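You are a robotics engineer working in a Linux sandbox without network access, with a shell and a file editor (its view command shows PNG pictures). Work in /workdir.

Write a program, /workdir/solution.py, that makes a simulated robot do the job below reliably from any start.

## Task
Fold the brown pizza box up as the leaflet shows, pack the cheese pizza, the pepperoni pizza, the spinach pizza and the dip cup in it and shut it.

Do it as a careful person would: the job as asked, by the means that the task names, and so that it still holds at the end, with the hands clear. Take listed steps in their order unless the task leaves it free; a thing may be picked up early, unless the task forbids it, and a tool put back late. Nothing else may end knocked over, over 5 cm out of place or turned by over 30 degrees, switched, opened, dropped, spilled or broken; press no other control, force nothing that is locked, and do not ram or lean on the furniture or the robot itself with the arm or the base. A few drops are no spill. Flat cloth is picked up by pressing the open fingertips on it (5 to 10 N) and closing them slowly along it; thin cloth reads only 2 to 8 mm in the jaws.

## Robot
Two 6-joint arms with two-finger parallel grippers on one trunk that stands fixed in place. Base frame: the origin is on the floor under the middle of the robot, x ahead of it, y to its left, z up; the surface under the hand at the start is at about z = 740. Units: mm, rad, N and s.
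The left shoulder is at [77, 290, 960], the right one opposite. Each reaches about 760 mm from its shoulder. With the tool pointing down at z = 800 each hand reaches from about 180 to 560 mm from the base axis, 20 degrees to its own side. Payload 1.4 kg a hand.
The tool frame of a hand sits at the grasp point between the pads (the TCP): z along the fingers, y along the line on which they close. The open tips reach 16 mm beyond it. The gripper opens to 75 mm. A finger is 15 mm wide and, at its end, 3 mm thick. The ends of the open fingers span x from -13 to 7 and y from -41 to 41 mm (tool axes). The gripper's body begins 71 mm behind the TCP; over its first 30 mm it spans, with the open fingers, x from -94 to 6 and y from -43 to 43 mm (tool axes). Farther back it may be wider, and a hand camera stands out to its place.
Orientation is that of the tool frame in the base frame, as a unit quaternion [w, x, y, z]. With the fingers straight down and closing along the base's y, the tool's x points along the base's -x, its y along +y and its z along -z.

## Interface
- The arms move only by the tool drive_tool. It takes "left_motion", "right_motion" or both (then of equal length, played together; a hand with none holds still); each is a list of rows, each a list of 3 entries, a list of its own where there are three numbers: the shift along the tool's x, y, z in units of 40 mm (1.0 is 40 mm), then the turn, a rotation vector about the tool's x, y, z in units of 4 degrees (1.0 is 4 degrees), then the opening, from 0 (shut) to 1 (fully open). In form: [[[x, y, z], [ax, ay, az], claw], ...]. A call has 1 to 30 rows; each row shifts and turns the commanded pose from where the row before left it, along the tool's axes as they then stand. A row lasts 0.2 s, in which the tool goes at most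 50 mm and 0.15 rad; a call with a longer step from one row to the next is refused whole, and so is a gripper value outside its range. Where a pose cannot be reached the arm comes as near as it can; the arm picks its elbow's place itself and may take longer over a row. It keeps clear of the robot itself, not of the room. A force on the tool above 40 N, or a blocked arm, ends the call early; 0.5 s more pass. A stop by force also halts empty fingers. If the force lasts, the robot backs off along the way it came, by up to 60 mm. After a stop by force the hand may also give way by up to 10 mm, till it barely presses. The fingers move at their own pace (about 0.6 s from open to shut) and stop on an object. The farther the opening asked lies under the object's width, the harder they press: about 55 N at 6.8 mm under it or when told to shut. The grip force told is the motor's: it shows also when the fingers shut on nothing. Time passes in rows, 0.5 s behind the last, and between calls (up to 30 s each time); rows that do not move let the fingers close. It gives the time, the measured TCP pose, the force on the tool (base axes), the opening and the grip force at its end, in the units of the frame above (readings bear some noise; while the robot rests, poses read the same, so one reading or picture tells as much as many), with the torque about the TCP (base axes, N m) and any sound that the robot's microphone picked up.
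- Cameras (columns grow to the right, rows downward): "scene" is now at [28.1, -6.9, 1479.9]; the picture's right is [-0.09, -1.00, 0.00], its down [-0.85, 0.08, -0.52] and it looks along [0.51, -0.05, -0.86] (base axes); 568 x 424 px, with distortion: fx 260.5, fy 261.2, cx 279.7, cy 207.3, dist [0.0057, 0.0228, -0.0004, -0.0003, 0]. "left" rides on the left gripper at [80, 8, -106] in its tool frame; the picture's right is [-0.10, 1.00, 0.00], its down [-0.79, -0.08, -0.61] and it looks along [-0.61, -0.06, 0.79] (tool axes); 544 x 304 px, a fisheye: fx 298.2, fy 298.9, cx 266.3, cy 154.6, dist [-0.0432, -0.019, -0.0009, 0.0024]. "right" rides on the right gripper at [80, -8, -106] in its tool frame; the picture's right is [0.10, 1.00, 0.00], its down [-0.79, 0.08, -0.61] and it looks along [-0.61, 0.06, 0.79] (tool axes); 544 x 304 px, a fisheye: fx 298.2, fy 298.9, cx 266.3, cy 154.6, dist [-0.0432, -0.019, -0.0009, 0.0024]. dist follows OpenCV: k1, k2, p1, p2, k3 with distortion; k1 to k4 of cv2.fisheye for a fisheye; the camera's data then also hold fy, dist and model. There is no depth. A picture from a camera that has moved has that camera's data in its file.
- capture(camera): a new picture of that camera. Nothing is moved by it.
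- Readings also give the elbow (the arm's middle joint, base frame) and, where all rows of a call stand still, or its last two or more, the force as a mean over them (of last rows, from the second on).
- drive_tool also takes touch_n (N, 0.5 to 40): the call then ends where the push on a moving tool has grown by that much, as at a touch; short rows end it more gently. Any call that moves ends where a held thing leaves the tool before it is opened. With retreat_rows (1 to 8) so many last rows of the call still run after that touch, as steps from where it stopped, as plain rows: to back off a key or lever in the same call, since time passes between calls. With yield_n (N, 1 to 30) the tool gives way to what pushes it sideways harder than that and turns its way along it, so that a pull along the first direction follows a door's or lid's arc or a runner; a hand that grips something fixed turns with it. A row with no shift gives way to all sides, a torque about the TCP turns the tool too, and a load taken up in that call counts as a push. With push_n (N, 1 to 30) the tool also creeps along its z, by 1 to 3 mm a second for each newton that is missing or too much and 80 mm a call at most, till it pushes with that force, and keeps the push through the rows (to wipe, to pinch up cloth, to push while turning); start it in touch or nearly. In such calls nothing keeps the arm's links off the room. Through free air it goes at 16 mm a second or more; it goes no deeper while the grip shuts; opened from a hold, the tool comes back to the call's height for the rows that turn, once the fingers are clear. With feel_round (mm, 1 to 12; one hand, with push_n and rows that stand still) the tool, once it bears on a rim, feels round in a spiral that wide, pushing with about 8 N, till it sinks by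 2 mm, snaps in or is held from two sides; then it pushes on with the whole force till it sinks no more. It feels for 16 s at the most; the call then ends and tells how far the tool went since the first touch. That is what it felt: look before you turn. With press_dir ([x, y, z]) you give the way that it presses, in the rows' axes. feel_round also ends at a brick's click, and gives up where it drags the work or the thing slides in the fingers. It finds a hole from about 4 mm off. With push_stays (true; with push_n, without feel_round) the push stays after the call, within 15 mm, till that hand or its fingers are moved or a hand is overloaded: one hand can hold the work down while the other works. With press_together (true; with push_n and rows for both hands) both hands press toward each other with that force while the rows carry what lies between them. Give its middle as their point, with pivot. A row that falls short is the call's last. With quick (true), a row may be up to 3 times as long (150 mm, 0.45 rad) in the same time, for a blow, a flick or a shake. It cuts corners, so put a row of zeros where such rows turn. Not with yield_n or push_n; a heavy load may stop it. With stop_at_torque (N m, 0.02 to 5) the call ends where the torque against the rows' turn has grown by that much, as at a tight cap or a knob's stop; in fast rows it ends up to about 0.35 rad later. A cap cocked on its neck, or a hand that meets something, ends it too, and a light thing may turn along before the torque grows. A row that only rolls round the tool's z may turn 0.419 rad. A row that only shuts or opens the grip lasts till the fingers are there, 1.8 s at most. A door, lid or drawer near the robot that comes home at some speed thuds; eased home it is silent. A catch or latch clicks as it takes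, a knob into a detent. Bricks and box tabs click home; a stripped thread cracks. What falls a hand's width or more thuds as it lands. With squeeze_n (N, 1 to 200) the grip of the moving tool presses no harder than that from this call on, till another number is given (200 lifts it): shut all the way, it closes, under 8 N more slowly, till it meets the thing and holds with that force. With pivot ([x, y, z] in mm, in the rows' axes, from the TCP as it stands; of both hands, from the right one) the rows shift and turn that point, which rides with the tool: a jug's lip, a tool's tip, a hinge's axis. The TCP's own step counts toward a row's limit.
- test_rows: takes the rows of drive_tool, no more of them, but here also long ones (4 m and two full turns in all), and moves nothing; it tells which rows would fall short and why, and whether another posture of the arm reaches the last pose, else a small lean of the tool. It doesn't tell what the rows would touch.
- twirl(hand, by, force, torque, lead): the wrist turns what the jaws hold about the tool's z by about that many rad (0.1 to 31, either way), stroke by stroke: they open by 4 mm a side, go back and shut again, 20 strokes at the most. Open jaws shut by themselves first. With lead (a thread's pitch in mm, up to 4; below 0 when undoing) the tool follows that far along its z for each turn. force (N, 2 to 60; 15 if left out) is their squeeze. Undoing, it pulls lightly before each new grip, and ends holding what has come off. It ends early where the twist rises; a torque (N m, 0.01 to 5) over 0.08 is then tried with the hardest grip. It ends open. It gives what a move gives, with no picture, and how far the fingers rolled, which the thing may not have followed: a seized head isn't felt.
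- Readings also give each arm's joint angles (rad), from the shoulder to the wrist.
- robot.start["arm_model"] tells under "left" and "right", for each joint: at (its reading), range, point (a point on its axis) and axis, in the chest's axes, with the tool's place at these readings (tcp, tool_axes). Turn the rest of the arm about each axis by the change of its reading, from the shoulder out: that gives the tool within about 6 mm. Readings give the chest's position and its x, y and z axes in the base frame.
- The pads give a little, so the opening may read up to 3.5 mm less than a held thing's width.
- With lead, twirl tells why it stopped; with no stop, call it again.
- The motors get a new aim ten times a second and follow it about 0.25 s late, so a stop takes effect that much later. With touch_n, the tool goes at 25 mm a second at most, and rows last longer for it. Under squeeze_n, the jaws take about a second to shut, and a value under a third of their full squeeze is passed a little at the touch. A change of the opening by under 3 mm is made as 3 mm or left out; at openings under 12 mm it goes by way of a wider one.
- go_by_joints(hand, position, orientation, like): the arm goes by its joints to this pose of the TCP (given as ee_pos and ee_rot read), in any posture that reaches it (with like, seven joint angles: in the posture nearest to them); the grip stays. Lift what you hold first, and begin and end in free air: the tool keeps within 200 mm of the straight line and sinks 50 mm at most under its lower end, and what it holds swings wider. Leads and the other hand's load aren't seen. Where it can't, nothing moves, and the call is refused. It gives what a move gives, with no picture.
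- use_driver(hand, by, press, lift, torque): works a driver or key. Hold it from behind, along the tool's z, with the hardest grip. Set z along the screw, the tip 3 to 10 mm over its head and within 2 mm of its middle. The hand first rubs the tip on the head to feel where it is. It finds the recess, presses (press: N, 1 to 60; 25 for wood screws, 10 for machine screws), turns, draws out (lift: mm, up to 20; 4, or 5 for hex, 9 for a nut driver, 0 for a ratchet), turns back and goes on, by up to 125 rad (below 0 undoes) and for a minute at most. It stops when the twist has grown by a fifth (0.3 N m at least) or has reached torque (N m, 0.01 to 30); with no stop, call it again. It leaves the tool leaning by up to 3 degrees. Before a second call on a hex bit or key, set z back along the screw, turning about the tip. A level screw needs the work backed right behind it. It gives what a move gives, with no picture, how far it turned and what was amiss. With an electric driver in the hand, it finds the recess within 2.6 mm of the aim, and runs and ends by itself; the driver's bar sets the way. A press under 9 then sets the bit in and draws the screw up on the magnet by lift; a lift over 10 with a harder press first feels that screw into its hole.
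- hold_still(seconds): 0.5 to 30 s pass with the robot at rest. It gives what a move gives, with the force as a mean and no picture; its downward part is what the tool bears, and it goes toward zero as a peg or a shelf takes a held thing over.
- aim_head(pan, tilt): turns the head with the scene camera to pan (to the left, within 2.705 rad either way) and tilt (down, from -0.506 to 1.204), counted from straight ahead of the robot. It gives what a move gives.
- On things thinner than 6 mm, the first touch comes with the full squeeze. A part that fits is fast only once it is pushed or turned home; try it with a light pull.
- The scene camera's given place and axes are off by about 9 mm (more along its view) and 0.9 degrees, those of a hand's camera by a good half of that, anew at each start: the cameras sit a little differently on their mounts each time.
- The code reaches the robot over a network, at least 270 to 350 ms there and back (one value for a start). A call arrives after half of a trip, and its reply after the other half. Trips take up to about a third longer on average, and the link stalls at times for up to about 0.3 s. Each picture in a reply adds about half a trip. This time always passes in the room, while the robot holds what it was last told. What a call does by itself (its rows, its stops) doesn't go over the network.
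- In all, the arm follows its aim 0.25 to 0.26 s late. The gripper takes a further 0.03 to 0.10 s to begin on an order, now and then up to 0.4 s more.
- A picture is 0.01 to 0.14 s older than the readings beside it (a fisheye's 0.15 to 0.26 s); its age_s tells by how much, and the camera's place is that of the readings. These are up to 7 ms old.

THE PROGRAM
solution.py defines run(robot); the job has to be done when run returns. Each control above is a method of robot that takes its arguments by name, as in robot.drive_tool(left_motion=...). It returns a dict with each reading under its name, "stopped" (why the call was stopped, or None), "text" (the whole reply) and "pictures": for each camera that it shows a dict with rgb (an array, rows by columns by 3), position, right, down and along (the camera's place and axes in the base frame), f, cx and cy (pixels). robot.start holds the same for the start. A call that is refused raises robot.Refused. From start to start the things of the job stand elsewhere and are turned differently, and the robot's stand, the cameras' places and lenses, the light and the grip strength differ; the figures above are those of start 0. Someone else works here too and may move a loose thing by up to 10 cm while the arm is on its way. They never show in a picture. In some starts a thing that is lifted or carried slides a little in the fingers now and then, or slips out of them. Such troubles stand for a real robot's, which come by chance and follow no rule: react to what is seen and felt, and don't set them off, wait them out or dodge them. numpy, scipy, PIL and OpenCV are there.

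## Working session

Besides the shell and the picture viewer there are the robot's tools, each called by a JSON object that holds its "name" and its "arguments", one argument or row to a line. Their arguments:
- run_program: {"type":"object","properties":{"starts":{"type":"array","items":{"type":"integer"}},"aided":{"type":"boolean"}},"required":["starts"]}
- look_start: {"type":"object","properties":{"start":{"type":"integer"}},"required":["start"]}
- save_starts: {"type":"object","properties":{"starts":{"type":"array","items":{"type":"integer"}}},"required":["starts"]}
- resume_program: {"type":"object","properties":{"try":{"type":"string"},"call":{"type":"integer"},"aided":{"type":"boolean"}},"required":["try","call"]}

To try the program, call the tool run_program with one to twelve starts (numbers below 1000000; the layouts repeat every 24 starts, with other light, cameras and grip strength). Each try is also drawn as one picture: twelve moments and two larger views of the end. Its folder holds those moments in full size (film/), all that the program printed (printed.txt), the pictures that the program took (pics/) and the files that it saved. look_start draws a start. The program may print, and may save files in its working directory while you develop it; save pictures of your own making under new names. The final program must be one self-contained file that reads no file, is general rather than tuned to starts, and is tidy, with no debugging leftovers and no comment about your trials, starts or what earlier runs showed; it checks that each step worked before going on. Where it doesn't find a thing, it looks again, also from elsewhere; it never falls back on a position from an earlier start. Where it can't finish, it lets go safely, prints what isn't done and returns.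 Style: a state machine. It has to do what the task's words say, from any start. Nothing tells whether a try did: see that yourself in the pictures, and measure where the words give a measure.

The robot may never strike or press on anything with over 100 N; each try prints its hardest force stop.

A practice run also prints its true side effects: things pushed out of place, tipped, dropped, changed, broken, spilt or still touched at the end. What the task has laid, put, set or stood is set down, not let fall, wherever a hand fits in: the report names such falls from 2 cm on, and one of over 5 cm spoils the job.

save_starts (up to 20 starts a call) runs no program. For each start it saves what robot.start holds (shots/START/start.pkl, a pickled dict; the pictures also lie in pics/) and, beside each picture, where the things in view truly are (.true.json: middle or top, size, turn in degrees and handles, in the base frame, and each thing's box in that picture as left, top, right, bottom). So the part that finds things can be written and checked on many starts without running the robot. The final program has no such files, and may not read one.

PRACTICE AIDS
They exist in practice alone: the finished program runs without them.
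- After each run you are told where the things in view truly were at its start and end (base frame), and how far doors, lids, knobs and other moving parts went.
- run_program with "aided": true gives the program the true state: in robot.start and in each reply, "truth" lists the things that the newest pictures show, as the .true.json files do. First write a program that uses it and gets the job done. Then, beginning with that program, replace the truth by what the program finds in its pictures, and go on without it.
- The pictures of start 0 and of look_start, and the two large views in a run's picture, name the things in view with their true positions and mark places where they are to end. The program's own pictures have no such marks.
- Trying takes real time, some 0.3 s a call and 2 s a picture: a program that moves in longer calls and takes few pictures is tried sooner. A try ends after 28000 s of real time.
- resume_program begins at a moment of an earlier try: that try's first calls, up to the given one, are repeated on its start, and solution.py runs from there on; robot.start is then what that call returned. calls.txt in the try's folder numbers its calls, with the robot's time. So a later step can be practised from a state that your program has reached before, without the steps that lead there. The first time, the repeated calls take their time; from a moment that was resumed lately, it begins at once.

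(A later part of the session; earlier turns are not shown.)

```bash
cd /workdir; cat src/e_rig.py
```

```text
# ---------------------------------------------------------------- the robot

@dataclass(frozen=True)
class Aim:
    """Where a point of the tool is truly to be, how the tool is to stand, its opening and the force that the point is to exert."""
    point: np.ndarray
    R: np.ndarray
    grip: float = 0.
    tip: np.ndarray = field(default_factory=TIPS.copy)
    force: np.ndarray = field(default_factory=V(0, 0, 0).copy)

    def but(self, **changes):
        return replace(self, **changes)

    def shifted(self, by, **changes):
        return replace(self, point=self.point + by, **changes)

    def by_tip(self, tip):
        """The same pose, told by another point of the tool."""
        return replace(self, point=self.point + self.R @ (tip - self.tip), tip=tip)

    def towards(self, other, share):
        mix = lambda a, b: a + (b - a) * share
        return Aim(mix(self.point, other.point), rotmat(rotvec(other.R @ self.R.T) * share) @ self.R, mix(self.grip, other.grip),
                   mix(self.tip, other.tip), mix(self.force, other.force))


class Hand:
    """One arm with what is known of its errors: joints (6, degrees), place (3) and the camera's turn on its mount (3)."""

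    def __init__(self, name, start):
        self.name = name
        self.arm = Arm(1 if name == 'left' else -1)
        self.errors = np.zeros(12)
        self.read(start)
        view, (p, R) = View(start['pictures'][name]), self.arm.pose(self.q)
        self.mount = R.T @ (view.p - p), R.T @ view.R
        self.shift = np.zeros(3)
        self.sent, self.aim = self.q, self.now(grip=1.)

    def read(self, reply):
        if self.name + '_ee_pos' in reply:
            R = Rotation.from_quat(np.roll(reply[self.name + '_ee_rot'], -1)).as_matrix()
            self.q = self.arm.joints(V(*reply[self.name + '_ee_pos']), R)
            self.force, self.width = V(*reply[self.name + '_force']), reply[self.name + '_width']

    def true_pose(self, q):
        p, R = self.arm.pose(q + np.radians(self.errors[:6]))
        return p + self.errors[6:9], R

    def now(self, tip=TIPS, grip=None):
        """Where the hand truly is."""
        p, R = self.true_pose(self.q)
        return Aim(p + R @ tip, R, self.aim.grip if grip is None else grip, tip)

    def joints(self, point, R, tip):
        """The readings at which the tool truly stands so."""
        return self.arm.joints(point - R @ tip - self.errors[6:9], R) - np.radians(self.errors[:6])

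    def command(self, aim):
        """The joints to ask for: beyond the aim by as much as they give way under its force."""
        q = self.joints(aim.point, aim.R, aim.tip)
        return q + aim.force @ self.arm.jacobian(q, aim.point)[:3] / 1000 / STIFFNESS

    def load(self):
        """The force that the steered point exerts, from how far the joints give way."""
        friction = V(.5, 1.5, 1.2, .14, .12, .07)
        levers = self.arm.jacobian(self.q, self.now(self.aim.tip).point)[:3].T / 1000
        return np.linalg.lstsq(levers / friction[:, None], STIFFNESS * (self.sent - self.q) / friction, rcond=None)[0]

    def balls(self, q, grip, table):
        """The balls of GUARD, where the robot takes them to be, or those of another table, where they truly are."""
        if table is GUARD:
            return self.arm.balls(q, grip, table)
        centres, radii = self.arm.balls(q + np.radians(self.errors[:6]), grip, table)
        return centres + self.errors[6:9], radii

    def sweep(self, aims):
        """What the robot keeps clear for this hand through these aims."""
        balls = [self.balls(q, aim.grip, GUARD) for aim in aims for q in (self.command(aim), self.joints(aim.point, aim.R, aim.tip))]
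        return np.array([centres for centres, _ in balls]), balls[0][1]

    def place_camera(self, view):
        """Sets a view of this hand where its camera truly is; gives how it depends on the errors."""
        q = self.arm.joints(*self.carrier(view))
        p, R = self.true_pose(q)
        R = R @ rotmat(np.radians(self.errors[9:]))
        view.p, view.R = p + R @ (self.mount[0] + self.shift), R @ self.mount[1]
        by_joints = self.arm.jacobian(q, view.p) * np.repeat([np.pi / 180, 1], 3)[:, None]
        return np.c_[by_joints, np.eye(6, 3), np.r_[np.radians(np.cross(R.T, view.p - p).T), R]]

    def carrier(self, view):
        """The pose that the tool read when a view was taken."""
        R = view.given[1] @ self.mount[1].T
        return view.given[0] - R @ self.mount[0], R

    def camera_shift(self, view):
        view.p, view.R = view.given
        shift = view.camera_shift(*self.carrier(view))
        self.place_camera(view)
        return shift


class Rig:
    """Moves the hands and takes pictures. Each picture of the box refines, in one Kalman filter, the errors of both arms (12 each),
    those of the scene camera (6) and the box's place (3)."""

    def __init__(self, robot):
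        self.robot = robot
        self.hands = [Hand(name, robot.start) for name in HANDS]
        self.scene_errors = np.zeros(6)
        self.doubt = np.diag(np.r_[np.tile([.7, 1, 1.2, 2.5, 2.5, 2.5, 7, 6, 4, .4, .4, .4], 2), 7, 7, 10, .6, .6, .6, 0, 0, 0] ** 2)
        self.box = None
        self.table_edge, self.leaflet_edge = 200., 600.

    def other(self, hand):
        return self.hands[1 - self.hands.index(hand)]

    def note(self, reply):
        for hand in self.hands:
            hand.read(reply)
        return reply

    # Motion

    def play(self, paths, still=0, **options):
        """Plays equally long lists of (joints, opening), one for each hand that moves."""
        rows = {hand: [] for hand in paths}
        for step in zip(*paths.values()):
            if min(slack(q) for q, _ in step) < -21:
                raise Trouble('a pose is out of reach')
        for step in zip(*paths.values()):
            ends = [hand.arm.pose(np.array([hand.sent, q])) for hand, (q, _) in zip(paths, step)]
            n = int(max(max(norm(p[1] - p[0]) / 45, norm(rotvec(R[0].T @ R[1])) / .14) for p, R in ends)) + 1
            for hand, (q, grip) in zip(paths, step):
                p, R = hand.arm.pose(np.linspace(hand.sent, q, n + 1))
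                rows[hand] += [[(R[k].T @ (p[k + 1] - p[k]) / 40).tolist(), (np.degrees(rotvec(R[k].T @ R[k + 1])) / 4).tolist(),
                                float(np.clip(grip, 0, 1))] for k in range(n)]
                hand.sent = q
        rows = {hand.name + '_motion': part + [[[0, 0, 0], [0, 0, 0], part[-1][2]]] * still for hand, part in rows.items()}
        for first in range(0, max(map(len, rows.values())), 30):
            reply = self.note(self.robot.drive_tool(**{key: part[first:first + 30] for key, part in rows.items()}, **options))
            if reply['stopped'] or 'short' in reply['text']:
                for hand in paths:
                    hand.sent, hand.aim = hand.q, hand.now(grip=hand.width / 75)
                raise Trouble(f'a move ended early: {reply["stopped"] or reply["text"]}')

    def follow(self, plans, speed=20., still=1, **options):
        """Takes each hand along straight lines through its aims; speed is in mm a row."""
        paths, last = {hand: [] for hand in plans}, {hand: hand.aim.by_tip(aims[0].tip) for hand, aims in plans.items()}
        for step in zip(*plans.values()):
            n = int(max(max(norm(b.point - a.point) / speed, norm(rotvec(a.R.T @ b.R)) / .12, norm(b.force - a.force) / 4)
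                        for a, b in zip(last.values(), step)) - 1e-6) + 1
            for hand, goal in zip(plans, step):
                aims = [last[hand].towards(goal, (k + 1) / n) for k in range(n)]
                paths[hand] += [(hand.command(aim), aim.grip) for aim in aims]
                last[hand] = goal
        self.play(paths, still, **options)
        for hand, aim in last.items():
            hand.aim = aim

    def move(self, hand, *aims, **options):
        self.follow({hand: aims}, **options)

    def wait(self, seconds):
        self.note(self.robot.hold_still(seconds=seconds))

    def clearance(self, hand, q, grip, panels=None):
        """The least gap of the hand, but for its fingertips, to the robot's body, the table, the leaflet and the panels' balls."""
        centres, radii = hull = hand.balls(q, grip, HULL)
        x, height = centres[..., 0], centres[..., 2] - TABLE
        leaflet = np.maximum(self.leaflet_edge + .2 * height - x, height - 300)
        gaps = np.minimum(body_gap(hand.arm.balls(q, grip, GUARD[:19])) - 8, (np.minimum(height, leaflet) - radii).min(-1))
        if panels is not None:
            gaps = np.minimum(gaps, gap(hull, panels))
        return np.where(slack(q) > 1, gaps, -999)

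    def rise(self, hand, aim, height):
        """Joints on the way from an aim up to that height of the fingertips, drawing in where reach ends."""
        climb = max(height - aim.by_tip(TIPS).point[2], 0)
        inward, way, drawn = unit((hand.arm.base - aim.point) * [1, 1, 0]), [], 0
        for up in np.linspace(0, climb, int(climb / 25) + 2):
            while slack(q := hand.joints(aim.point + up * Z + drawn * inward, aim.R, aim.tip)) < 1 and drawn < min(up, 120):
                drawn += 3
            way.append(q)
        return way

    def route(self, hand, goal):
        """The joints of a way through free air to the goal, the index at which the opening changes, and its least gap."""
        other, side, best = self.other(hand), hand.arm.side, (None, 0, -np.inf)
        beside, panels = other.balls(other.sent, other.aim.grip, GUARD), self.box and self.box.balls()
        for height, swing in sorted(itertools.product((50, 80, 115, 160, 220, 290), (0, .15, .3, .5)), key=lambda way: way[0] + 400 * way[1]):
            up, down = self.rise(hand, hand.aim, TABLE + height), self.rise(hand, goal, TABLE + height)
            ends = [q + np.eye(6)[0] * side * np.clip(.8 - side * q[0], 0, swing) for q in (up[-1], down[-1])]
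            across = np.r_[np.linspace(up[-1], ends[0], 5), np.linspace(*ends, 24)[1:-1], np.linspace(ends[1], down[-1], 5)]
            if not np.isfinite(across).all():
                continue
            tips = hand.balls(across, goal.grip, ENDS)
            least = min(self.clearance(hand, across, goal.grip, panels).min(), tips[0][..., 2].min() - TABLE - 30,
                        gap(tips, panels).min() - 4 if panels else np.inf,
                        gap(hand.balls(np.r_[across, down], goal.grip, GUARD), beside).min() - 14,
                        gap(hand.balls(np.array(up[1:]), hand.aim.grip, GUARD), beside).min() - 10)
            if least > best[2] + 1:
                best = np.r_[up, across[1:-1], down[::-1]], len(up), least
            if least > 8:
                break
        return best

    def travel(self, hand, goal, **options):
        """Goes up, across and down to the goal, gently at both ends."""
        way, turn, least = self.route(hand, goal)
        if least < -3:
            raise Trouble(f'no free way for the {hand.name} hand')
        p, R = hand.arm.pose(way)
        lengths = np.maximum(norm(np.diff(p, axis=0)) / 40, norm(rotvec(R[1:] @ R[:-1].transpose(0, 2, 1))) / .13)
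        marks = np.r_[0, np.cumsum(lengths + 1e-6)]
        n = int(marks[-1]) + 4
        steps = np.minimum(np.minimum(np.arange(1, n + 1) / 2, np.arange(n, 0, -1) / 4), 1)
        path = [(V(*(np.interp(at, marks, joint) for joint in way.T)), hand.aim.grip if at < marks[turn - 1] - 1e-3 else goal.grip)
                for at in np.cumsum(steps) / steps.sum() * marks[-1]]
        self.play({hand: path}, still=2, **options)
        hand.aim = goal

    def park(self, hand, afresh=False):
        """Takes a hand out to its side; afresh also makes the robot's command and this one agree again."""
        goal = Aim(V(300, 550 * hand.arm.side, 940), frame(-Z, -X), 1.)
        if norm(hand.aim.point - goal.point) > 25:
            self.travel(hand, goal)
        if afresh:
            hand.sent = hand.command(goal)
            p, R = hand.arm.pose(hand.sent)
            self.note(self.robot.go_by_joints(hand=hand.name, position=p.tolist(), orientation=np.roll(Rotation.from_matrix(R).as_quat(), 1).tolist()))

    # Pictures

    def view(self, hand=None):
        """A new picture from a hand, or from the scene camera, with how its place depends on the filter's state."""
        name = hand.name if hand else 'scene'
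        view = View(self.note(self.robot.capture(camera=name))['pictures'][name])
        view.depends = np.zeros((6, len(self.doubt)))
        if hand:
            first = 12 * self.hands.index(hand)
            view.given = view.p, view.R
            view.depends[:, first:first + 12] = hand.place_camera(view)
        else:
            view.p, view.R = view.p + self.scene_errors[:3], rotmat(np.radians(self.scene_errors[3:])) @ view.R
            view.depends[:, 24:30] = np.eye(6)
        view.noise = np.diag(np.repeat([1.2, .3] if hand else [3, .3], 3) ** 2)
        return view

    def unsettle(self, mm, degrees):
        """Notes that the box may have moved by about so much."""
        self.doubt[30:, 30:] += np.diag(V(mm, mm, degrees) ** 2)

    def fit(self, view, free=(), skip=(), least=.6):
        """Refines the state, and the free creases, by a view of the box. Tells whether the box is there as thought."""
        H = view.depends.copy()
        H[:3, 30:] = -np.c_[X, Y, np.radians(np.cross(Z, view.p - self.box.centre))]
        H[5, 32] = -1
        expected, box, place = H @ self.doubt @ H.T + view.noise, self.box.folded({}), (view.p, view.R)
        far = 2.5 * view.f[0] * (np.sqrt(expected[0, 0] + expected[1, 1]) / (view.p[2] - TABLE) + np.radians(np.sqrt(expected[5, 5])) / 2)
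        share, move, left = view.register(box, expected, free, skip, [r for r in (48, 32, 20, 12, 7, 4, 3) if r <= max(far, 7)])
        view.share = share
        if share < least:
            view.p, view.R = place
            return False
        self.box = box
        self.correct(H, expected, move, left)
        turn = rot(Z, self.box.yaw - box.yaw)
        view.p, view.R = self.box.centre + turn @ (view.p - box.centre), turn @ view.R
        return True

    def felt(self, hand, height):
        """Refines the state by a touch of the steered point at a known height."""
        point, H, first = hand.now(hand.aim.tip).point, np.zeros((1, len(self.doubt))), 12 * self.hands.index(hand)
        H[0, first:first + 9] = *np.radians(hand.arm.jacobian(hand.q, point)[2]), *Z
        if abs(height - point[2]) < 6:
            self.correct(H, H @ self.doubt @ H.T + 1, V(height - point[2]), 0)

    def correct(self, H, expected, found, left):
        gain = self.doubt @ H.T @ np.linalg.inv(expected)
        change = gain @ found
        self.doubt = self.doubt - gain @ (expected - left) @ gain.T
        for hand, part in zip(self.hands, (change[:12], change[12:24])):
            q = hand.joints(hand.aim.point, hand.aim.R, hand.aim.tip)
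            hand.errors = hand.errors + part
            p, R = hand.true_pose(q)
            hand.aim = hand.aim.but(point=p + R @ hand.aim.tip, R=R)
        self.scene_errors = self.scene_errors + change[24:30]
        self.box = self.box.moved(*(self.box.centre[:2] + change[30:32]), self.box.yaw + change[32])
```

```bash
cd /workdir; cat src/f_hands.py src/g_job.py
```

```text
# ---------------------------------------------------------------- what the hands do

def leanings(tilts, ways=8, rolls=8):
    """Tool axes that lean from plumb by each of these tilts, all ways round and in all rolls, and the tilt of each."""
    circle = lambda n: rot(Z, np.arange(n) * 360 / n)[:, :, 0]
    pairs = [(rot(axis, tilt) @ plumb(way), tilt) for tilt in tilts for axis in circle(ways if tilt else 1) for way in circle(rolls)]
    return tuple(np.array(part) for part in zip(*pairs))


class Crease:
    """The crease of a panel, across from a point of its free edge."""
    SPRING = .04     # N mm for each degree that it is bent from its rest and each mm of its length

    def __init__(self, box, name, spot):
        _, at, out, _ = PANELS[name]
        flat = box.folded({name: 0})
        self.name, self.width = name, (spot - at) @ out
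        self.foot = flat.place(name, spot - out * self.width)
        self.out, self.up = flat.ways(name)
        self.length = np.ptp(PANELS[name][3] @ np.cross(out, Z)[:2])
        self.rest = box.angles[name]

    def along(self, angle):
        return self.out * np.cos(np.radians(angle)) + self.up * np.sin(np.radians(angle))

    def normal(self, angle):
        return self.along(angle + 90)

    def at(self, angle, radius, behind=0.):
        return self.foot + self.along(angle) * radius - self.normal(angle) * behind

    def moment(self, angle):
        """What it takes to bend it so far: it springs, and beyond a limit it also takes a set."""
        return self.SPRING * self.length * np.clip(angle - self.rest, 0, .4 * angle + 7)

    def scoop(self, sign, lean, end, hangs):
        """Strokes by which the outer finger of the open hand takes a panel up and bends it over. A panel that lies on the table is
        first pried up by friction on its edge, so that the finger can get under it."""
        def aim(angle, under, push, shift=0 * Z, bears=1):
            grip = np.interp(angle, (55, 100), (1, .45))
            tip = V(4, 37.5 * grip * sign, 16)
            point = self.at(angle, self.width) - np.interp(angle, (35, 90), (under, 12)) * Z
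            point = point if angle < 90 else self.at(angle, self.width - 12, 1.5)
            force = self.normal(angle) * self.moment(angle) / np.interp(angle, (75, 90), (self.width, self.width - 12))
            force = force - np.interp(angle, (30, 85), (push, 0)) * self.along(angle) + np.interp(angle, (45, 80), (5, 0)) * Z
            force = force * bears if point[2] > TABLE + .5 or hangs else V(*force[:2] * bears, -7)
            return Aim(point + shift, rot(self.out, lean) @ plumb(self.out, sign * Y, tip), grip, tip, force)

        strokes, start = [], max(self.rest, 0)
        if start < 6 and not hangs:
            strokes = [[aim(0, 1.5, 0, 8 * self.out, 0)], [aim(0, 1.5, 15)], [aim(angle, 1.5, 15) for angle in range(5, 31, 5)],
                       [aim(28, 1.5, 0, shift * self.out, 0) for shift in (3, 13)]]
            start = 9
        under = 8 if hangs else min(1.5 + self.width * np.sin(np.radians(start)), 12)
        arc = [aim(angle, under, 7) for angle in np.arange(end, start + 2, -6)[::-1]]
        back = np.linspace(end, .6 * end - 18, 6)
        return [*strokes, [aim(start, under, 0, (8 + start / 10) * self.out, 0)], [aim(start, under, 7)], arc[:len(arc) // 3], arc[len(arc) // 3:],
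                [aim(angle, 12, 0, bears=max(1 - k / 3, 0)) for k, angle in enumerate(back)] + [aim(back[-1], 12, 0, 5 * self.out + 25 * Z, 0)]]

    def roll(self, sign, lean, end, rest):
        """Strokes by which a hand pinches an upright ear from above and rolls it round its crease."""
        down = np.cross(self.out, self.up) * -np.sign(np.cross(self.out, self.up)[2])

        def aim(angle, grip=0.):
            return Aim(self.at(angle, 38) + 19 * down, rot(self.normal(angle), lean) @ frame(down, sign * self.along(angle)), grip)

        return [[aim(self.rest, .45)], [aim(self.rest)], [aim(angle) for angle in np.linspace(self.rest, end, 20)[1:]],
                [aim(angle) for angle in np.linspace(end, rest, 8)] + [aim(rest, .3), aim(rest, .3).shifted(-35 * down)]]


class Hands(Rig):
    """Looks, presses and folds."""
    AXES, TILTS = leanings((0, 15, 30, 42, 54))

    def stances(self, hand, points, costs, panels, avoid=None, limit=50., grip=0.):
        """The cost and the aim of the best way for the fingertips to stand on one of the points, clear of the panels' balls
        and of the balls to avoid. Open fingers both stand."""
        level = abs(self.AXES[:, 2, 1]) * grip < .01
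        R, tilts = self.AXES[level], self.TILTS[level]
        q = hand.joints(points[:, None], R, TIPS).reshape(-1, 6)
        cost = (costs[:, None] + (tilts / 30) ** 2).ravel() + np.maximum(22 - slack(q), 0) / 8
        order = np.argsort(cost)[:(slack(q) > 6).sum()]
        best = limit, None
        for part in np.array_split(order, len(order) // 200 + 1):
            if not len(part) or cost[part[0]] > best[0]:
                break
            gaps = self.clearance(hand, q[part], grip, panels) + 2
            if avoid is not None:
                gaps = np.minimum(gaps, gap(hand.balls(q[part], grip, GUARD), avoid) - 14)
            total = cost[part] + np.where(gaps > 2, np.maximum(20 - gaps, 0) / 8, np.inf)
            point, axes = divmod(part[total.argmin()], len(R))
            best = min(best, (total.min(), Aim(points[point], R[axes], grip)), key=lambda pair: pair[0])
        return best

    def land(self, hand, aim, depth=15.):
        """Comes down on the surface that lies about at the aim. Tells whether it is there."""
        self.move(hand, aim.shifted(5 * Z), speed=10)
        free = hand.force[2]
        for down in np.arange(1, depth, 1.7):
            self.move(hand, aim.shifted(-down * Z), speed=3)
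            if hand.force[2] > np.clip(free + 3, 4.5, 6):
                self.felt(hand, aim.point[2] - .5)
                return True
        return False

    def press(self, hand, aim, force):
        """Presses the shut fingertips on the card."""
        self.travel(hand, aim.shifted(16 * Z))
        if not self.land(hand, aim):
            raise Trouble('nothing is felt under the fingertips')
        for share in (.6, 1, 1):
            self.move(hand, hand.aim.but(point=V(*hand.aim.point[:2], hand.now().point[2]), force=-Z * force * share), still=2)

    def let_up(self, *hands):
        """Ends a press without dragging the card."""
        self.follow({hand: [hand.aim.shifted(4 * Z, force=0 * Z), hand.aim.shifted(30 * Z, force=0 * Z)] for hand in hands}, speed=9)

    def work(self, hand, aims, **options):
        """Takes a hand through its aims while the other, which presses the card down, bears against it.
        The level part of each force is turned toward that other hand, so that the box does not swing round."""
        holder = self.other(hand)
        press, plans = holder.aim.force[2] * Z, {hand: [], holder: []}
        for aim in aims:
            level, toward = aim.force * [1, 1, 0], unit((holder.aim.point - aim.point) * [1, 1, 0])
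            if not holder.aim.grip and level @ toward > .8 * norm(level) > 0:
                level = toward * (level @ level) / (level @ toward)
            plans[hand].append(aim.but(force=level + aim.force[2] * Z))
            plans[holder].append(holder.aim.but(force=press - .6 * level))
        self.follow(plans, **options)

    def viewpoints(self, hand, targets, distances):
        """Aims from which the hand's camera sees one of the targets just ahead of the open fingers, and their joints."""
        R = self.AXES[self.TILTS < 45][:, None, None]
        offset = hand.mount[0] - TIPS + V(-.44, 0, .9) * V(*distances)[:, None]
        points = np.array(targets)[:, None] - apply(R, offset)
        R = np.broadcast_to(R, (*points.shape, 3)).reshape(-1, 3, 3)
        points = points.reshape(-1, 3)
        q, other = hand.joints(points, R, TIPS), self.other(hand)
        good = np.flatnonzero((slack(q) > 8) & (points[:, 2] > TABLE + 75))
        good = good[(self.clearance(hand, q[good], 1, self.box.balls()) > 25)
                    & (gap(hand.balls(q[good], 1, GUARD), other.balls(other.sent, other.aim.grip, GUARD)) > 25)]
        return [Aim(points[i], R[i], 1.) for i in good], q[good]

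    def look_from(self, hand, aim):
        self.travel(hand, aim)
        self.move(hand, aim, still=2)
        return self.view(hand)

    def calibrate(self, hand, looks=6):
        """Looks at the flat blank from the postures that tell most about the arm's errors."""
        first, shifts, good = 12 * self.hands.index(hand), [], 0
        aims, q = self.viewpoints(hand, [self.box.at(x, y) for x in (-50, 50) for y in (-110, 0, 120, 250)], (230, 290))
        for _ in range(looks + 4):
            doubt = self.doubt[first:first + 6, first:first + 6]
            turns = np.array([hand.arm.jacobian(joints, aim.point) for joints, aim in zip(q, aims)]) * np.repeat([1 / 70, 3], 3)[:, None]
            gain = np.linalg.slogdet(np.eye(6) + turns @ doubt @ turns.transpose(0, 2, 1))[1] - .25 * abs(q - hand.q).max(1)
            choice = gain.argmax()
            view = self.look_from(hand, aims.pop(choice))
            q = np.delete(q, choice, 0)
            shift = hand.camera_shift(view)
            if shift is not None:
                shifts.append(shift)
                hand.shift = np.median(shifts, 0)
                hand.place_camera(view)
            good += self.fit(view)
            if good == looks:
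                return
        raise Trouble(f'the {hand.name} camera does not find the blank')

    def drag(self, goal, spots):
        """Slides the box to the goal with both hands pressed on it, each on one of its flat spots."""
        box, stance, avoid = self.box, {}, None
        way = [box.moved(*(box.centre + (goal.centre - box.centre) * share)[:2], box.yaw + (goal.yaw - box.yaw) * share)
               for share in np.linspace(0, 1, 7)]
        for hand, flat in zip(self.hands[::-box.lid_side], spots):
            ends = np.array([[end.at(x, y, CARD) for x, y in flat] for end in (box, goal)])
            reach = norm((ends - hand.arm.base)[..., :2])
            costs = np.maximum(reach - 430, 0).sum(0) / 40 + np.where(ends[..., 0].min(0) < self.table_edge + 20, 99, 0)
            _, aim = self.stances(hand, ends[0], costs, box.balls(), avoid)
            if aim is None:
                raise Trouble('no place to press on the box')
            spot = (aim.point - box.centre) @ box.axes
            stance[hand] = spot, aim
            avoid = hand.sweep([aim.but(point=step.at(*spot)) for step in way])
        for hand, (_, aim) in stance.items():
            self.press(hand, aim, 10)
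        plans = {}
        for hand, (spot, _) in stance.items():
            points = [hand.aim.point + step.at(*spot) - box.at(*spot) for step in way]
            pulls = 4.3 * unit(np.gradient(points, axis=0))
            plans[hand] = [hand.aim.but(point=point, force=pull - 10 * Z) for point, pull in zip(points, pulls)]
        self.box = goal
        self.unsettle(10, 2.5)
        self.follow(plans, speed=8, still=2)
        for _ in range(2):
            lags = {hand: (aims[-1].point - hand.now().point) * [1, 1, 0] for hand, aims in plans.items()}
            self.follow({hand: [hand.aim.shifted(lag + 4 * unit(lag))] for hand, lag in lags.items()}, speed=6, still=2)
        self.follow({hand: [hand.aim.but(point=hand.now().point, force=-10 * Z)] for hand in plans}, speed=8)
        self.let_up(*self.hands)

    def brace(self, worker, aims, spots, boxes, limit, grip):
        """The cost and the aim of the best press for the other hand while the worker goes through its aims.
        Shut fingertips have to stand in the line of the push."""
        points = np.array([self.box.at(x, y, CARD) for x, y in spots])
        start = max(aims, key=lambda aim: norm(aim.force[:2]))
        off_line = np.degrees(np.arccos(np.clip(unit((points - start.point)[:, :2]) @ unit(start.force[:2]), -1, 1))) * (not grip)
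        costs = (off_line / 16) ** 2 + norm(points - start.point) / 150
        costs[(points[:, 0] < self.table_edge + 15 + 35 * grip) | (off_line > 33)] = np.inf
        panels = np.concatenate([box.balls()[0] for box in boxes]), 2.
        return self.stances(self.other(worker), points, costs, panels, worker.sweep(aims), limit, grip)

    def strain(self, hand, aims):
        """How awkward these aims are for a hand; endless where it cannot go through them."""
        q = np.array([hand.joints(aim.point, aim.R, aim.tip) for aim in aims])
        if slack(q).min() < 2 or min(slack(hand.command(aim)) for aim in aims) < -3:
            return np.inf
        room = min(self.clearance(hand, joints, aim.grip) for joints, aim in zip(q, aims))
        return np.inf if room < -1 else max(20 - slack(q).min(), 0) / 8 + max(6 - room, 0) / 4

    def team(self, options, spots, boxes, grip=0.):
        """Of the options (cost, hand, parts of its aims), the best together with a press of the other hand on one of the spots."""
        best = 20., None
        options = [(cost + self.strain(hand, sum(parts, [])[::2]), hand, parts) for cost, hand, parts in options]
        for cost, hand, parts in sorted(options, key=lambda option: option[0])[:16]:
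            if cost + 1 < best[0]:
                aims = sum((part[::-3] for part in parts), [parts[0][0], parts[0][0].shifted(25 * Z)])
                more, stance = self.brace(hand, aims, spots, boxes, best[0] - cost, grip)
                if stance:
                    best = cost + more, (hand, parts, stance)
        if best[1] is None:
            raise Trouble('the two hands find no room')
        hand, parts, stance = best[1]
        say('team', round(best[0], 1), hand.name, (parts[0][0].point - self.box.centre) @ self.box.axes, parts[0][0].R[:, 2].round(2).tolist(), 'holder', (stance.point - self.box.centre) @ self.box.axes, stance.R[:, 2].round(2).tolist())
        return best[1]

    def leans(self, hand, point):
        """Turns that tilt the tool outward, to reach farther, each with its cost."""
        axis = np.cross(unit((point - hand.arm.base) * [1, 1, 0]), Z)
        return [((tilt / 12) ** 2, rot(axis, tilt)) for tilt in (0, 10, 20)]

    def bend(self, hand, strokes, stance, press, dwell):
        """One hand presses the card down; the other makes its strokes on a panel, and dwells before the last, which lets it go."""
        holder, first, offset = self.other(hand), strokes[0][0].but(force=0 * Z), 0 * Z
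        self.park(hand)
        self.press(holder, stance, press)
        self.travel(hand, first.shifted(22 * Z))
        if strokes[0][0].force[2] < 0 and self.land(hand, first):
            offset = (hand.now(first.tip).point[2] - TABLE) * Z
        for stroke in strokes[:-1]:
            self.work(hand, [aim.shifted(offset) for aim in stroke], speed=5, squeeze_n=25)
            if (hand.now(hand.aim.tip).point - hand.aim.point) @ unit(hand.aim.force) > 20 and hand.aim.point[2] > TABLE + 25:
                self.work(hand, [hand.aim.but(force=0 * Z)], speed=10)
                raise Trouble('the finger has slipped off the card')
        self.view(hand); show('over')
        self.wait(dwell)
        self.work(hand, strokes[-1], speed=10)
        self.park(hand)
        self.let_up(holder)
        self.unsettle(3, 1)


# ---------------------------------------------------------------- the job

class Job:
    """The state machine: each state is a method that gives the name of the next."""

    def __init__(self, robot):
        self.rig = Hands(robot)

    def step(self, state):
        return getattr(self, state)()

    def overview(self):
        """Clears the view and looks at the table with the scene camera."""
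        for hand in self.rig.hands:
            self.rig.park(hand)
        return self.rig.view()

    def survey(self):
        rig = self.rig
        for hand in rig.hands:
            rig.park(hand, afresh=True)
        view = rig.view()
        rig.box = Plan(view).search([Box(450, -84 * side, yaw, side) for side in (1, -1) for yaw in range(-48, 49, 3)], 400)
        rig.unsettle(30, 4)
        if not rig.fit(view):
            raise Trouble('the blank is not found')
        plan = Plan(view)
        rig.table_edge, rig.leaflet_edge = plan.table_edge(), plan.leaflet_edge()
        return 'calibrate'

    def calibrate(self):
        for hand in self.rig.hands:
            self.rig.calibrate(hand)
            self.rig.park(hand)
        return 'centre'

    def centre(self):
        rig = self.rig
        view = self.overview()
        if not rig.fit(view):
            raise Trouble('the blank is not found')
        plan, box = Plan(view), rig.box
        rig.table_edge = plan.table_edge()
        room = plan.room(box, rig.table_edge)
        goals = [box.moved(x, y, 0) for x in range(365, 426, 5) for y in range(-200, 201, 6)]

        def cost(goal):
            way = [box.moved(*(box.centre + (goal.centre - box.centre) * share)[:2], box.yaw * (1 - share)) for share in (.33, .67, 1)]
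            gaps = [sample(room, plan.cells(step.centre + Box.POINT @ step.axes.T)[None, :, ::-1]).min() for step in way]
            return (abs(goal.centre[0] - 395) + abs(goal.centre[1] + 84 * box.lid_side) / 2
                    + 6 * max(23 - abs(goal.centre[0] - rig.table_edge - 133), 0) + 4 * max(45 - gaps[-1], 0) + 20 * max(10 - min(gaps), 0))
        goal = min(goals, key=cost)
        if cost(box) < cost(goal) + 20 and abs(box.yaw) < 3:
            return 'sides'
        rig.drag(goal, [[(x, y) for x in range(-70, 71, 20) for y in rows] for rows in ((-70, -40), (230, 260))])
        return 'centre'

    def raise_panel(self, name, edges, spots, angle):
        """Takes a panel up at one of these points of its edge and bends it over, while the other hand presses on one of the spots."""
        rig = self.rig
        creases = [Crease(rig.box, name, V(*edge, 0)) for edge in edges]
        options = [(abs(lean) / 12, hand, crease.scoop(sign, lean, angle, crease.at(0, crease.width + 10)[0] < rig.table_edge))
                   for hand in rig.hands for crease in creases for lean in (0, -14, 14) for sign in (1, -1)]
        team = rig.team(options, spots, [rig.box.folded({name: a}) for a in (45, 90, angle)])
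        rig.bend(*team, press=22, dwell=15)
        rig.box.angles[name] = .66 * (angle - 11)

    def turn_ear(self, name, angle):
        rig = self.rig
        toward = PANELS[name][2][1]
        crease = Crease(rig.box, name, V(138 * np.sign(PANELS[name][3][0, 0]), 127 * toward, 0))
        options = [((lean / 20) ** 2, hand, crease.roll(sign, lean, angle, .66 * (angle - 11))) for hand in rig.hands
                   for lean in (0, -12, 12, -24, 24) for sign in (1, -1)]
        spots = [(x, -toward * y) for x in range(-40, 41, 20) for y in range(0, 81, 20)]
        team = rig.team(options, spots, [rig.box.folded({name: a}) for a in (90, angle)], grip=.8)
        rig.bend(*team, press=16, dwell=15)
        rig.box.angles[name] = .66 * (angle - 11)

    def inspect(self, name):
        rig = self.rig
        for hand in rig.hands:
            aims, q = rig.viewpoints(hand, [rig.box.at(0, 0, 30), rig.box.place(name, V(*PANELS[name][3].mean(0), 0))], (250,))
            rig.look_from(hand, max(aims, key=lambda aim: -(aim.R @ hand.mount[1])[2, 2])); show('rest')
            rig.park(hand)
        self.overview()
        rig.box.angles.update(true_angles(self, False))
        rig.box = rig.box.moved(*true_pose(self) + V(-2.8, 1.4, 0))

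    def sides(self):
        for name, sign in (('far side', 1), ('near side', -1)):
            if self.rig.box.angles[name] < 76:
                self.raise_panel(name, [(140 * sign, y) for y in (-60, -30, 0, 30, 60)], [(x * sign, y) for x in range(-35, 26, 15) for y in range(-80, 81, 20)], 135)
                self.inspect(name)
                return 'sides'
        return 'front_ears'

    def front_ears(self):
        for name in ('far front ear', 'near front ear'):
            if self.rig.box.angles[name] < 60:
                self.turn_ear(name, 150)
                self.inspect(name)
                return 'front_ears'
        return 'front'
```

```bash
cd /workdir; cat src/d_vision.py; cat dev/fake.py; cat /tmp/t.py; tail -5 solution.py | cut -c1-200
```

```text
# ---------------------------------------------------------------- pictures

def sample(image, uv):
    uv = np.asarray(uv, np.float32)
    return cv2.remap(image, uv[..., 0], uv[..., 1], cv2.INTER_LINEAR, borderMode=cv2.BORDER_REPLICATE)


class View:
    """A picture with its camera's place and lens."""

    def __init__(self, picture):
        self.rgb = picture['rgb']
        self.p = V(*picture['position'])
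        self.R = Rotation.from_matrix(np.c_[picture['right'], picture['down'], picture['along']]).as_matrix()
        self.f, self.c = V(picture['f'], picture.get('fy', picture['f'])), V(picture['cx'], picture['cy'])
        self.dist, self.fisheye = V(*picture.get('dist', [0] * 5)), picture.get('model') == 'fisheye'
        rgb = cv2.GaussianBlur(self.rgb.astype(np.float32), (0, 0), .7) + 6
        self.light = np.log(rgb.mean(2))
        self.brown = np.log(rgb[..., 0] / rgb[..., 1])
        black = ((rgb.max(2) < 81) & (np.ptp(rgb, axis=2) < 14)).astype(np.uint8)
        self.hidden = cv2.dilate(cv2.morphologyEx(black, cv2.MORPH_OPEN, np.ones((4, 4))), np.ones((7, 7))).astype(np.float32)

    def pixels(self, points):
        """Pixels of points given in the camera's axes."""
        k, xy = self.dist, points[..., :2]
        if self.fisheye:
            r = norm(xy) + 1e-9
            angle = np.minimum(np.arctan2(r, points[..., 2]), 1.45)
            return xy * (angle * np.polyval([*k[3::-1], 1], angle ** 2) / r)[..., None] * self.f + self.c
        xy = xy / np.maximum(points[..., 2:], 1e-3)
        r2 = (xy ** 2).sum(-1)[..., None]
        slant = 2 * xy * (xy @ k[3:1:-1])[..., None] + r2 * k[3:1:-1]
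        return (xy * np.polyval([k[4], k[1], k[0], 1], r2) + slant) * self.f + self.c

    def project(self, points):
        return self.pixels((points - self.p) @ self.R)

    def rays(self, uv):
        K = V([self.f[0], 0, self.c[0]], [0, self.f[1], self.c[1]], [0, 0, 1])
        undo = cv2.fisheye.undistortPoints if self.fisheye else cv2.undistortPoints
        xy = undo(np.asarray(uv, float).reshape(-1, 1, 2), K, self.dist[:4] if self.fisheye else self.dist)[:, 0]
        return unit(np.c_[xy, np.ones(len(xy))]) @ self.R.T

    def shows(self, points, margin=4):
        uv = self.project(points)
        ahead = unit(points - self.p) @ self.R[:, 2] > .3
        return ahead & (uv > margin).all(-1) & (uv < V(*self.rgb.shape[1::-1]) - 1 - margin).all(-1)

    def outline(self, box):
        """The box's cut edges in view: their indices, which face bounds each, pixels, outward normals in the picture,
        and whether card lies behind them."""
        index = np.flatnonzero(box.CUT)
        point, along, out, normal = (part[index] for part in box.rim())
        ray = unit(point - self.p)
        away = unit(np.cross(along, ray))
        away *= np.sign((away * out).sum(1))[:, None]
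        face = np.sign((away * normal).sum(1)) * CARD / 2
        point = point + normal * face[:, None]
        uv = self.project(point)
        across = unit(self.project(point + along) - uv)[:, ::-1] * [1, -1]
        across *= np.sign((across * (self.project(point + away) - uv)).sum(1))[:, None]
        before, behind = box.hits(self.p, point), box.hits(self.p, point + 5 * away)
        own = np.arange(len(index)), box.OWNER[index]
        before[own] = behind[own] = np.inf
        seen = (before.min(1) > .985) & self.shows(point) & (abs((along * ray).sum(1)) < .95) & (sample(self.hidden, uv[None])[0] == 0)
        return index[seen], face[seen], uv[seen], across[seen], np.isfinite(behind).any(1)[seen]

    def steps(self, uv, across, reach):
        """How far along each normal the step from card to table lies, and whether there is one."""
        offsets = np.arange(-reach - 2, reach + 2.1, .5)
        line = uv[:, None] + across[:, None] * offsets[:, None]
        brown, offsets = sample(self.brown, line), offsets[4:-4]
        step = (brown[:, :-8] - brown[:, 8:]) * (sample(self.hidden, line[:, 4:-4]) == 0) * (brown[:, :-8] > 0)
        best = (step * (1 - .3 * (offsets / reach) ** 2)).argmax(1)
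        top = step[np.arange(len(best)), best]
        weight = np.maximum(step - .6 * top[:, None], 0) * (abs(offsets - offsets[best][:, None]) < 3)
        return (weight * offsets).sum(1) / (weight.sum(1) + 1e-9), (top > .2) & (best > 0) & (best < len(offsets) - 1)

    def register(self, box, doubt, free=(), skip=(), reaches=(32, 20, 12, 7, 4, 3)):
        """Moves the camera, within the covariance doubt (mm, degrees), and the free creases till the box's outline lies on the
        picture's. Gives the share of the outline that does, the camera's move and the doubt that is left."""
        p0, R0, move = self.p, self.R, np.zeros(6)
        prior = np.diag(np.r_[np.zeros(6), [1 / 10 ** 2] * len(free)])
        prior[:6, :6] = np.linalg.inv(doubt)
        for reach in reaches:
            index, face, uv, across, backed = self.outline(box)
            keep = ~backed & ~np.isin(box.OWNER[index], [NAMES.index(name) for name in skip])
            if keep.sum() < 20:
                return 0., move, doubt
            index, face, uv, across = index[keep], face[keep], uv[keep], across[keep]
            offset, found = self.steps(uv, across, reach)
            goal = uv + across * offset[:, None]

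            def points(box):
                point, _, _, normal = box.rim()
                return point[index] + normal[index] * face[:, None]

            def miss(point, p, R):
                return ((self.pixels((point - p) @ R) - goal) * across).sum(1)

            for scale in np.maximum(reach * V(.6, .3, .2, .12), .5):
                point = points(box)
                error = miss(point, self.p, self.R)
                J = np.c_[(*(miss(point, self.p + axis, self.R) - error for axis in np.eye(3)),
                           *(10 * (miss(point, self.p, rot(axis, .1) @ self.R) - error) for axis in np.eye(3)),
                           *(5 * (miss(points(box.folded({name: box.angles[name] + .2})), self.p, self.R) - error) for name in free))]
                weight = found / (1 + (error / scale) ** 2) ** 2 / (4 * scale ** 2)
                known = J.T @ (J * weight[:, None]) + prior
                change = -np.linalg.solve(known, J.T @ (weight * error) + prior[:, :6] @ move)
                move = move + change[:6]
                self.p, self.R = p0 + move[:3], rotmat(np.radians(move[3:])) @ R0
                for name, turn in zip(free, change[6:]):
                    box.angles[name] += turn
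        return (found & (abs(error) < 1.2)).mean(), move, np.linalg.inv(known)[:6, :6]

    def camera_shift(self, p, R):
        """How far (tool axes) a hand's camera sits from its given place, from the open fingers' tips in its picture."""
        tips, seen = p + V([6, -39.5, 16], [6, 39.5, 16]) @ R.T, []
        for u, v in self.project(tips).round().astype(int):
            crop = cv2.resize(self.rgb[v - 22:v + 30, u - 26:u + 26].max(2), None, fx=4, fy=4, interpolation=cv2.INTER_CUBIC)
            finger, ground = np.percentile(crop[-40:], 8), np.percentile(crop[:100], 30)
            if ground - finger < 35:
                return None
            _, label, stats, _ = cv2.connectedComponentsWithStats((crop < .55 * finger + .45 * ground).astype(np.uint8))
            rows, columns = np.nonzero(label == 1 + stats[1:, cv2.CC_STAT_AREA].argmax())
            apex = columns[rows < rows.min() + 10]
            if rows.min() < 8 or np.ptp(apex) > 44:
                return None
            seen.append((u - 26.5 + (apex.mean() + .5) / 4, v - 22.5 + rows.min() / 4))
        across = [np.eye(3) - np.outer(ray, ray) for ray in self.rays(seen)]
        return R.T @ (np.linalg.solve(sum(across), sum(A @ tip for A, tip in zip(across, tips))) - self.p)


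class Plan:
    """The table from above, as a picture shows it."""
    CELL = 4.
    CORNER = V(100, -860)
    GRID = np.stack(np.meshgrid(np.arange(100, 1000, CELL), np.arange(-860, 860, CELL), [TABLE], indexing='ij'), -1)[:, :, 0]

    def __init__(self, view):
        self.view = view
        uv = view.project(self.GRID)
        self.rgb = sample(view.rgb, uv).astype(np.float32) + 6
        red, green, blue = np.moveaxis(np.log(self.rgb), -1, 0)
        self.green = (green - red > .12) & (green - blue > .05)
        self.card = (red - green > .06) & (red - blue > .3)

    def cells(self, points):
        """Row and column of points, with fractions."""
        return (points[..., :2] - self.CORNER) / self.CELL

    def shadow(self, box):
        """The cells that the box covers in the picture."""
        mask, eye = np.zeros(self.green.shape, np.uint8), self.view.p
        for (R, origin), (*_, corners) in zip(box.frames(), PANELS.values()):
            ray = origin + corners @ R[:, :2].T - eye
            ground = eye + ray * (TABLE - eye[2]) / ray[:, 2:]
            cv2.fillPoly(mask, [(self.cells(ground)[:, ::-1] * 8).round().astype(np.int32)], 1, shift=3)
        return mask

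    def search(self, boxes, span):
        """Of these boxes, each shifted by up to span, the one that best fits the card on the table."""
        evidence, n, best = self.card.astype(np.float32) - self.green, int(span / self.CELL), (-np.inf, None)
        for box in boxes:
            inside = self.shadow(box)
            pattern = (inside - 1.5 * (cv2.dilate(inside, np.ones((9, 9))) - inside)).astype(np.float32)
            x, y, w, h = cv2.boundingRect((pattern != 0).astype(np.uint8))
            score = cv2.matchTemplate(np.pad(evidence, n)[y:y + h + 2 * n, x:x + w + 2 * n], pattern[y:y + h, x:x + w], cv2.TM_CCORR)
            shift = (V(*np.unravel_index(score.argmax(), score.shape)) - n) * self.CELL
            best = max(best, (score.max(), box.moved(*(box.centre[:2] + shift), box.yaw)), key=lambda pair: pair[0])
        return best[1]

    def table_edge(self):
        """The x of the table top's near edge."""
        bright = self.rgb[..., 1] > .7 * np.percentile(self.rgb[..., 1][self.green], 30)
        top = cv2.morphologyEx((self.green & bright).astype(np.uint8), cv2.MORPH_OPEN, np.ones((3, 9)))[:, abs(self.GRID[0, :, 1]) < 520]
        return self.CORNER[0] + (np.percentile(top.argmax(0)[top.any(0)], 30) - .5) * self.CELL

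    def leaflet_edge(self):
        """The least x of the leaflet's foot."""
        white = (np.ptp(self.rgb, axis=2) < .3 * self.rgb.max(2)) & ~self.green & (self.GRID[..., 0] > 540) & (abs(self.GRID[..., 1]) < 300)
        white &= self.rgb[..., 1] > np.median(self.rgb[..., 1][self.green])
        white = cv2.morphologyEx(white.astype(np.uint8), cv2.MORPH_OPEN, np.ones((3, 3)))
        _, _, stats, _ = cv2.connectedComponentsWithStats(white)
        rows = stats[1:, cv2.CC_STAT_TOP][stats[1:, cv2.CC_STAT_AREA] > 400]
        return self.CORNER[0] + self.CELL * rows.min(initial=len(white))

    def room(self, box, edge):
        """For each cell, the distance to the nearest thing on the table other than the box."""
        things = ~self.green & (cv2.dilate(self.shadow(box), np.ones((5, 5))) == 0) & (self.GRID[..., 0] > edge + 12)
        things = cv2.morphologyEx(things.astype(np.uint8), cv2.MORPH_OPEN, np.ones((4, 4)))
        return cv2.distanceTransform(1 - things, cv2.DIST_L2, 5) * self.CELL
exec(open('/workdir/dev/off.py').read())
import io
class Fake:
    """Kinematic stand-in: goes where it is told."""
    def __init__(s): s.n=0; s.t=0; s.start=start(4); s.job=None; s.worst=99
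    def bind(s,job):
        s.job=job; s.pose={h.name:h.arm.pose(h.sent) for h in job.rig.hands}; s.grip={h.name:h.aim.grip for h in job.rig.hands}
    def reply(s):
        r={'stopped':None,'text':'','clock':s.t}
        for h in s.job.rig.hands:
            p,R=s.pose[h.name]; r[h.name+'_ee_pos']=p; r[h.name+'_ee_rot']=np.roll(Rotation.from_matrix(R).as_quat(),1); r[h.name+'_width']=max(75*s.grip[h.name],2.5)
            pt,Rt=h.true_pose(h.arm.joints(p,R)); low=min((pt+Rt@V(2,y*s.grip[h.name],16))[2] for y in (-37.5,37.5)); r[h.name+'_force']=[0,0,8 if low<742 else 0]
        return r
    def drive_tool(s,**k):
        s.n+=1; n=max(len(v) for a,v in k.items() if a.endswith('_motion')); s.t+=.2*n+.85
        for i in range(n):
            for h in HANDS:
                if h+'_motion' in k:
                    d,w,g=k[h+'_motion'][i]; p,R=s.pose[h]; assert norm(V(*d))*40<=50 and norm(np.radians(V(*w)*4))<=.15,(d,w)
                    s.pose[h]=(p+R@V(*d)*40,R@rotmat(np.radians(V(*w)*4))); s.grip[h]=g
            b=[h.balls(h.arm.joints(*s.pose[h.name]),s.grip[h.name],GUARD) for h in s.job.rig.hands]; g=gap(*b)
            if g<9: print('   guard',s.n,i,round(g))
        return s.reply()
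    def hold_still(s,seconds): s.n+=1; s.t+=seconds; return s.reply()
    def go_by_joints(s,hand,position,orientation): s.n+=1; return s.reply()
def load(run,call):
    fake=Fake()
    class Un(pickle.Unpickler):
        def persistent_load(s,k): return fake if k=='robot' else globals()[k[1]]
    job,state,TR=Un(open(glob.glob(f'/workdir/runs/{run}*/ck{call:04d}.pkl')[0],'rb')).load(); fake.bind(job); return job,state
def say(*a): print(*a)
def show(*a): pass
Rig.view=lambda s,h=None: None
_now=Hand.now
Hand.now=lambda s,tip=TIPS,grip=None: s.aim.by_tip(tip).but(force=0*Z) if hasattr(s,'aim') else _now(s,tip,grip)
Rig.felt=lambda *a: None
exec(open('/workdir/dev/fake.py').read())
job,state=load('038',158)
def insp(s,name): s.overview()
Job.inspect=insp
t=time.time()
while state!='front': state=job.step(state); print(state,job.rig.robot.t,job.rig.robot.n,time.time()-t)
for n in ('far back ear','near back ear'): job.turn_ear(n,150)
        except Exception: traceback.print_exc(limit=-3, file=sys.stdout); return
        Pk(open(f'ck{spy.n:04d}.pkl', 'wb')).dump((JOB, state, TRUE)); say(f'== next {state} t={spy.clock}')
MOST = 3
LAST = 'front'; FIRST = ''
RESUME = (158, b'gASV20AAAAAAAACMA2Nsc5SMA0pvYpSGlFEpgZR9lIwDcmlnlGgAjAVIYW5kc5SGlFEpgZR9lCiMBXJvYm90lGgKUYwFaGFuZHOUXZQoaACMBEhhbmSUhpRRKYGUfZQojARuYW1llIwEbGVmdJSMA2FybZRoAIwDQXJtlIaUUSmBlH2UKIwEc2l
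```

{"name": "resume_program", "arguments": {
  "try": "038_start4",
  "call": 158,
  "aided": true
}}

```text
start 4: the program ran to its end; ended at 566 s after 51 calls; force stops 0; side effects: none; picture: runs/039_start4/film.png
truly, at the start (base frame, mm): brown pizza box middle [466.0, -72.0, 741.0], turned 5.0 degrees; cheese pizza middle [469.0, 381.0, 760.0], turned -53.0 degrees; brown pizza box inside top [466.0, -70.0, 743.0], turned 5.0 degrees; pepperoni pizza middle [594.0, -483.0, 760.0], turned 113.0 degrees; spinach pizza middle [548.0, 441.0, 760.0], turned 27.0 degrees; dip cup middle [498.0, -454.0, 762.0], turned 73.0 degrees; brown pizza box left front ear middle [362.0, -204.0, 741.0], turned to -0.0 degrees (shut 90.0, open 0.0); brown pizza box left side middle [351.0, -82.0, 741.0], turned to 0.0 degrees (shut 90.0, open 0.0); brown pizza box front wall middle [477.0, -192.0, 741.0], turned to -0.0 degrees (shut 90.0, open 0.0); brown pizza box wall top middle [479.0, -219.0, 741.0], turned to -0.0 degrees (shut 90.0, open 0.0); brown pizza box inner wall middle [482.0, -246.0, 741.0], turned to 0.0 degrees (shut 90.0, open 0.0); brown pizza box left back ear middle [340.0, 37.0, 741.0], turned to 0.0 degrees (shut 90.0, open 0.0); brown pizza box right front ear middle [592.0, -183.0, 741.0], turned to -0.0 degrees (shut 90.0, open 0.0); brown pizza box back wall middle [454.0, 49.0, 741.0], turned to -0.0 degrees (shut 90.0, open 0.0); brown pizza box right side middle [581.0, -61.0, 741.0], turned to 0.0 degrees (shut 90.0, open 0.0); brown pizza box lid flap middle [433.0, 274.0, 741.0], turned to 0.0 degrees (shut 90.0, open 0.0)
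truly, at the end (base frame, mm): brown pizza box middle [399.0, -87.0, 742.0], turned 2.0 degrees; cheese pizza middle [469.0, 381.0, 760.0], turned -53.0 degrees; brown pizza box inside top [398.0, -85.0, 743.0], turned 2.0 degrees; pepperoni pizza middle [594.0, -483.0, 760.0], turned 113.0 degrees; spinach pizza middle [548.0, 441.0, 760.0], turned 27.0 degrees; dip cup middle [498.0, -454.0, 762.0], turned 73.0 degrees; serving board middle [508.0, 411.0, 746.0], turned -53.0 degrees; serving board middle [546.0, -468.0, 746.0], turned 73.0 degrees; brown pizza box lid flap middle [387.0, 260.0, 742.0], turned to 0.0 degrees (shut 90.0, open 0.0); brown pizza box inner wall middle [405.0, -262.0, 742.0], turned to -0.0 degrees (shut 90.0, open 0.0); brown pizza box wall top middle [404.0, -235.0, 742.0], turned to -0.0 degrees (shut 90.0, open 0.0); brown pizza box left front ear middle [338.0, -183.0, 767.0], turned to 89.6 degrees (shut 90.0, open 0.0); brown pizza box front wall middle [403.0, -208.0, 742.0], turned to 0.0 degrees (shut 90.0, open 0.0); brown pizza box right front ear middle [465.0, -180.0, 767.0], turned to 86.2 degrees (shut 90.0, open 0.0); brown pizza box left lid wing middle [284.0, 149.0, 742.0], turned to 0.1 degrees (shut 90.0, open 0.0)
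truly, parts that move: brown pizza box left front ear turns from 90 (shut) to 0 (open) degrees: -0 at the start, -27.9 to 149.8 on the way, 89.6 at the end; brown pizza box left side turns from 90 (shut) to 0 (open) degrees: 0 at the start, 0 to 146.6 on the way, 87.4 at the end; brown pizza box front wall turns from 90 (shut) to 0 (open) degrees: -0 at the start, -0 to -0 on the way, 0 at the end; brown pizza box wall top turns from 90 (shut) to 0 (open) degrees: -0 at the start, -0 to -0 on the way, -0 at the end; brown pizza box inner wall turns from 90 (shut) to 0 (open) degrees: 0 at the start, 0 to 0 on the way, -0 at the end; brown pizza box left back ear turns from 90 (shut) to 0 (open) degrees: 0 at the start, -27.9 to 0 on the way, -13.3 at the end; brown pizza box right front ear turns from 90 (shut) to 0 (open) degrees: -0 at the start, -30.9 to 144.3 on the way, 86.2 at the end; brown pizza box back wall turns from 90 (shut) to 0 (open) degrees: -0 at the start, -0 to -0 on the way, -0 at the end
#158 team 2.1 right [ 102.3 -129.7   28.6] [-0.04, -0.0, -1.0] holder [ 0. 80.  3.] [0.34, -0.34, -0.87]
#170 over TRUE [399. -87.   2.] 0 {'far front ear': 144, 'near side': 87, 'near back ear': -13, 'far side': 88, 'far back ear': -15}
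#177 rest TRUE [400. -87.   2.] 0 {'near front ear': -13, 'far front ear': 86, 'near side': 87, 'near back ear': -13, 'far side': 88, 'far back ear': -15}
#181 rest TRUE [400. -87.   2.] 0 {'near front ear': -13, 'far front ear': 86, 'near side': 87, 'near back ear': -13, 'far side': 88, 'far back ear': -15}
#183 == next front_ears t=472.1
#183 team 4.8 right [-101.5 -130.    28.6] [0.09, 0.21, -0.97] holder [-40.  80.   3.] [-0.33, -0.33, -0.88]
#195 over TRUE [399. -87.   2.] 0 {'near front ear': 150, 'far front ear': 86, 'near side': 89, 'near back ear': -13, 'far side': 88, 'far back ear': -15}
#203 rest TRUE [399. -87.   2.] 0 {'near front ear': 90, 'far front ear': 86, 'near side': 87, 'near back ear': -13, 'far side': 88, 'far back ear': -15}
#207 rest TRUE [399. -87.   2.] 0 {'near front ear': 90, 'far front ear': 86, 'near side': 87, 'near back ear': -13, 'far side': 88, 'far back ear': -15}
#209 == next front_ears t=565.6
#209 == next front t=565.6
```

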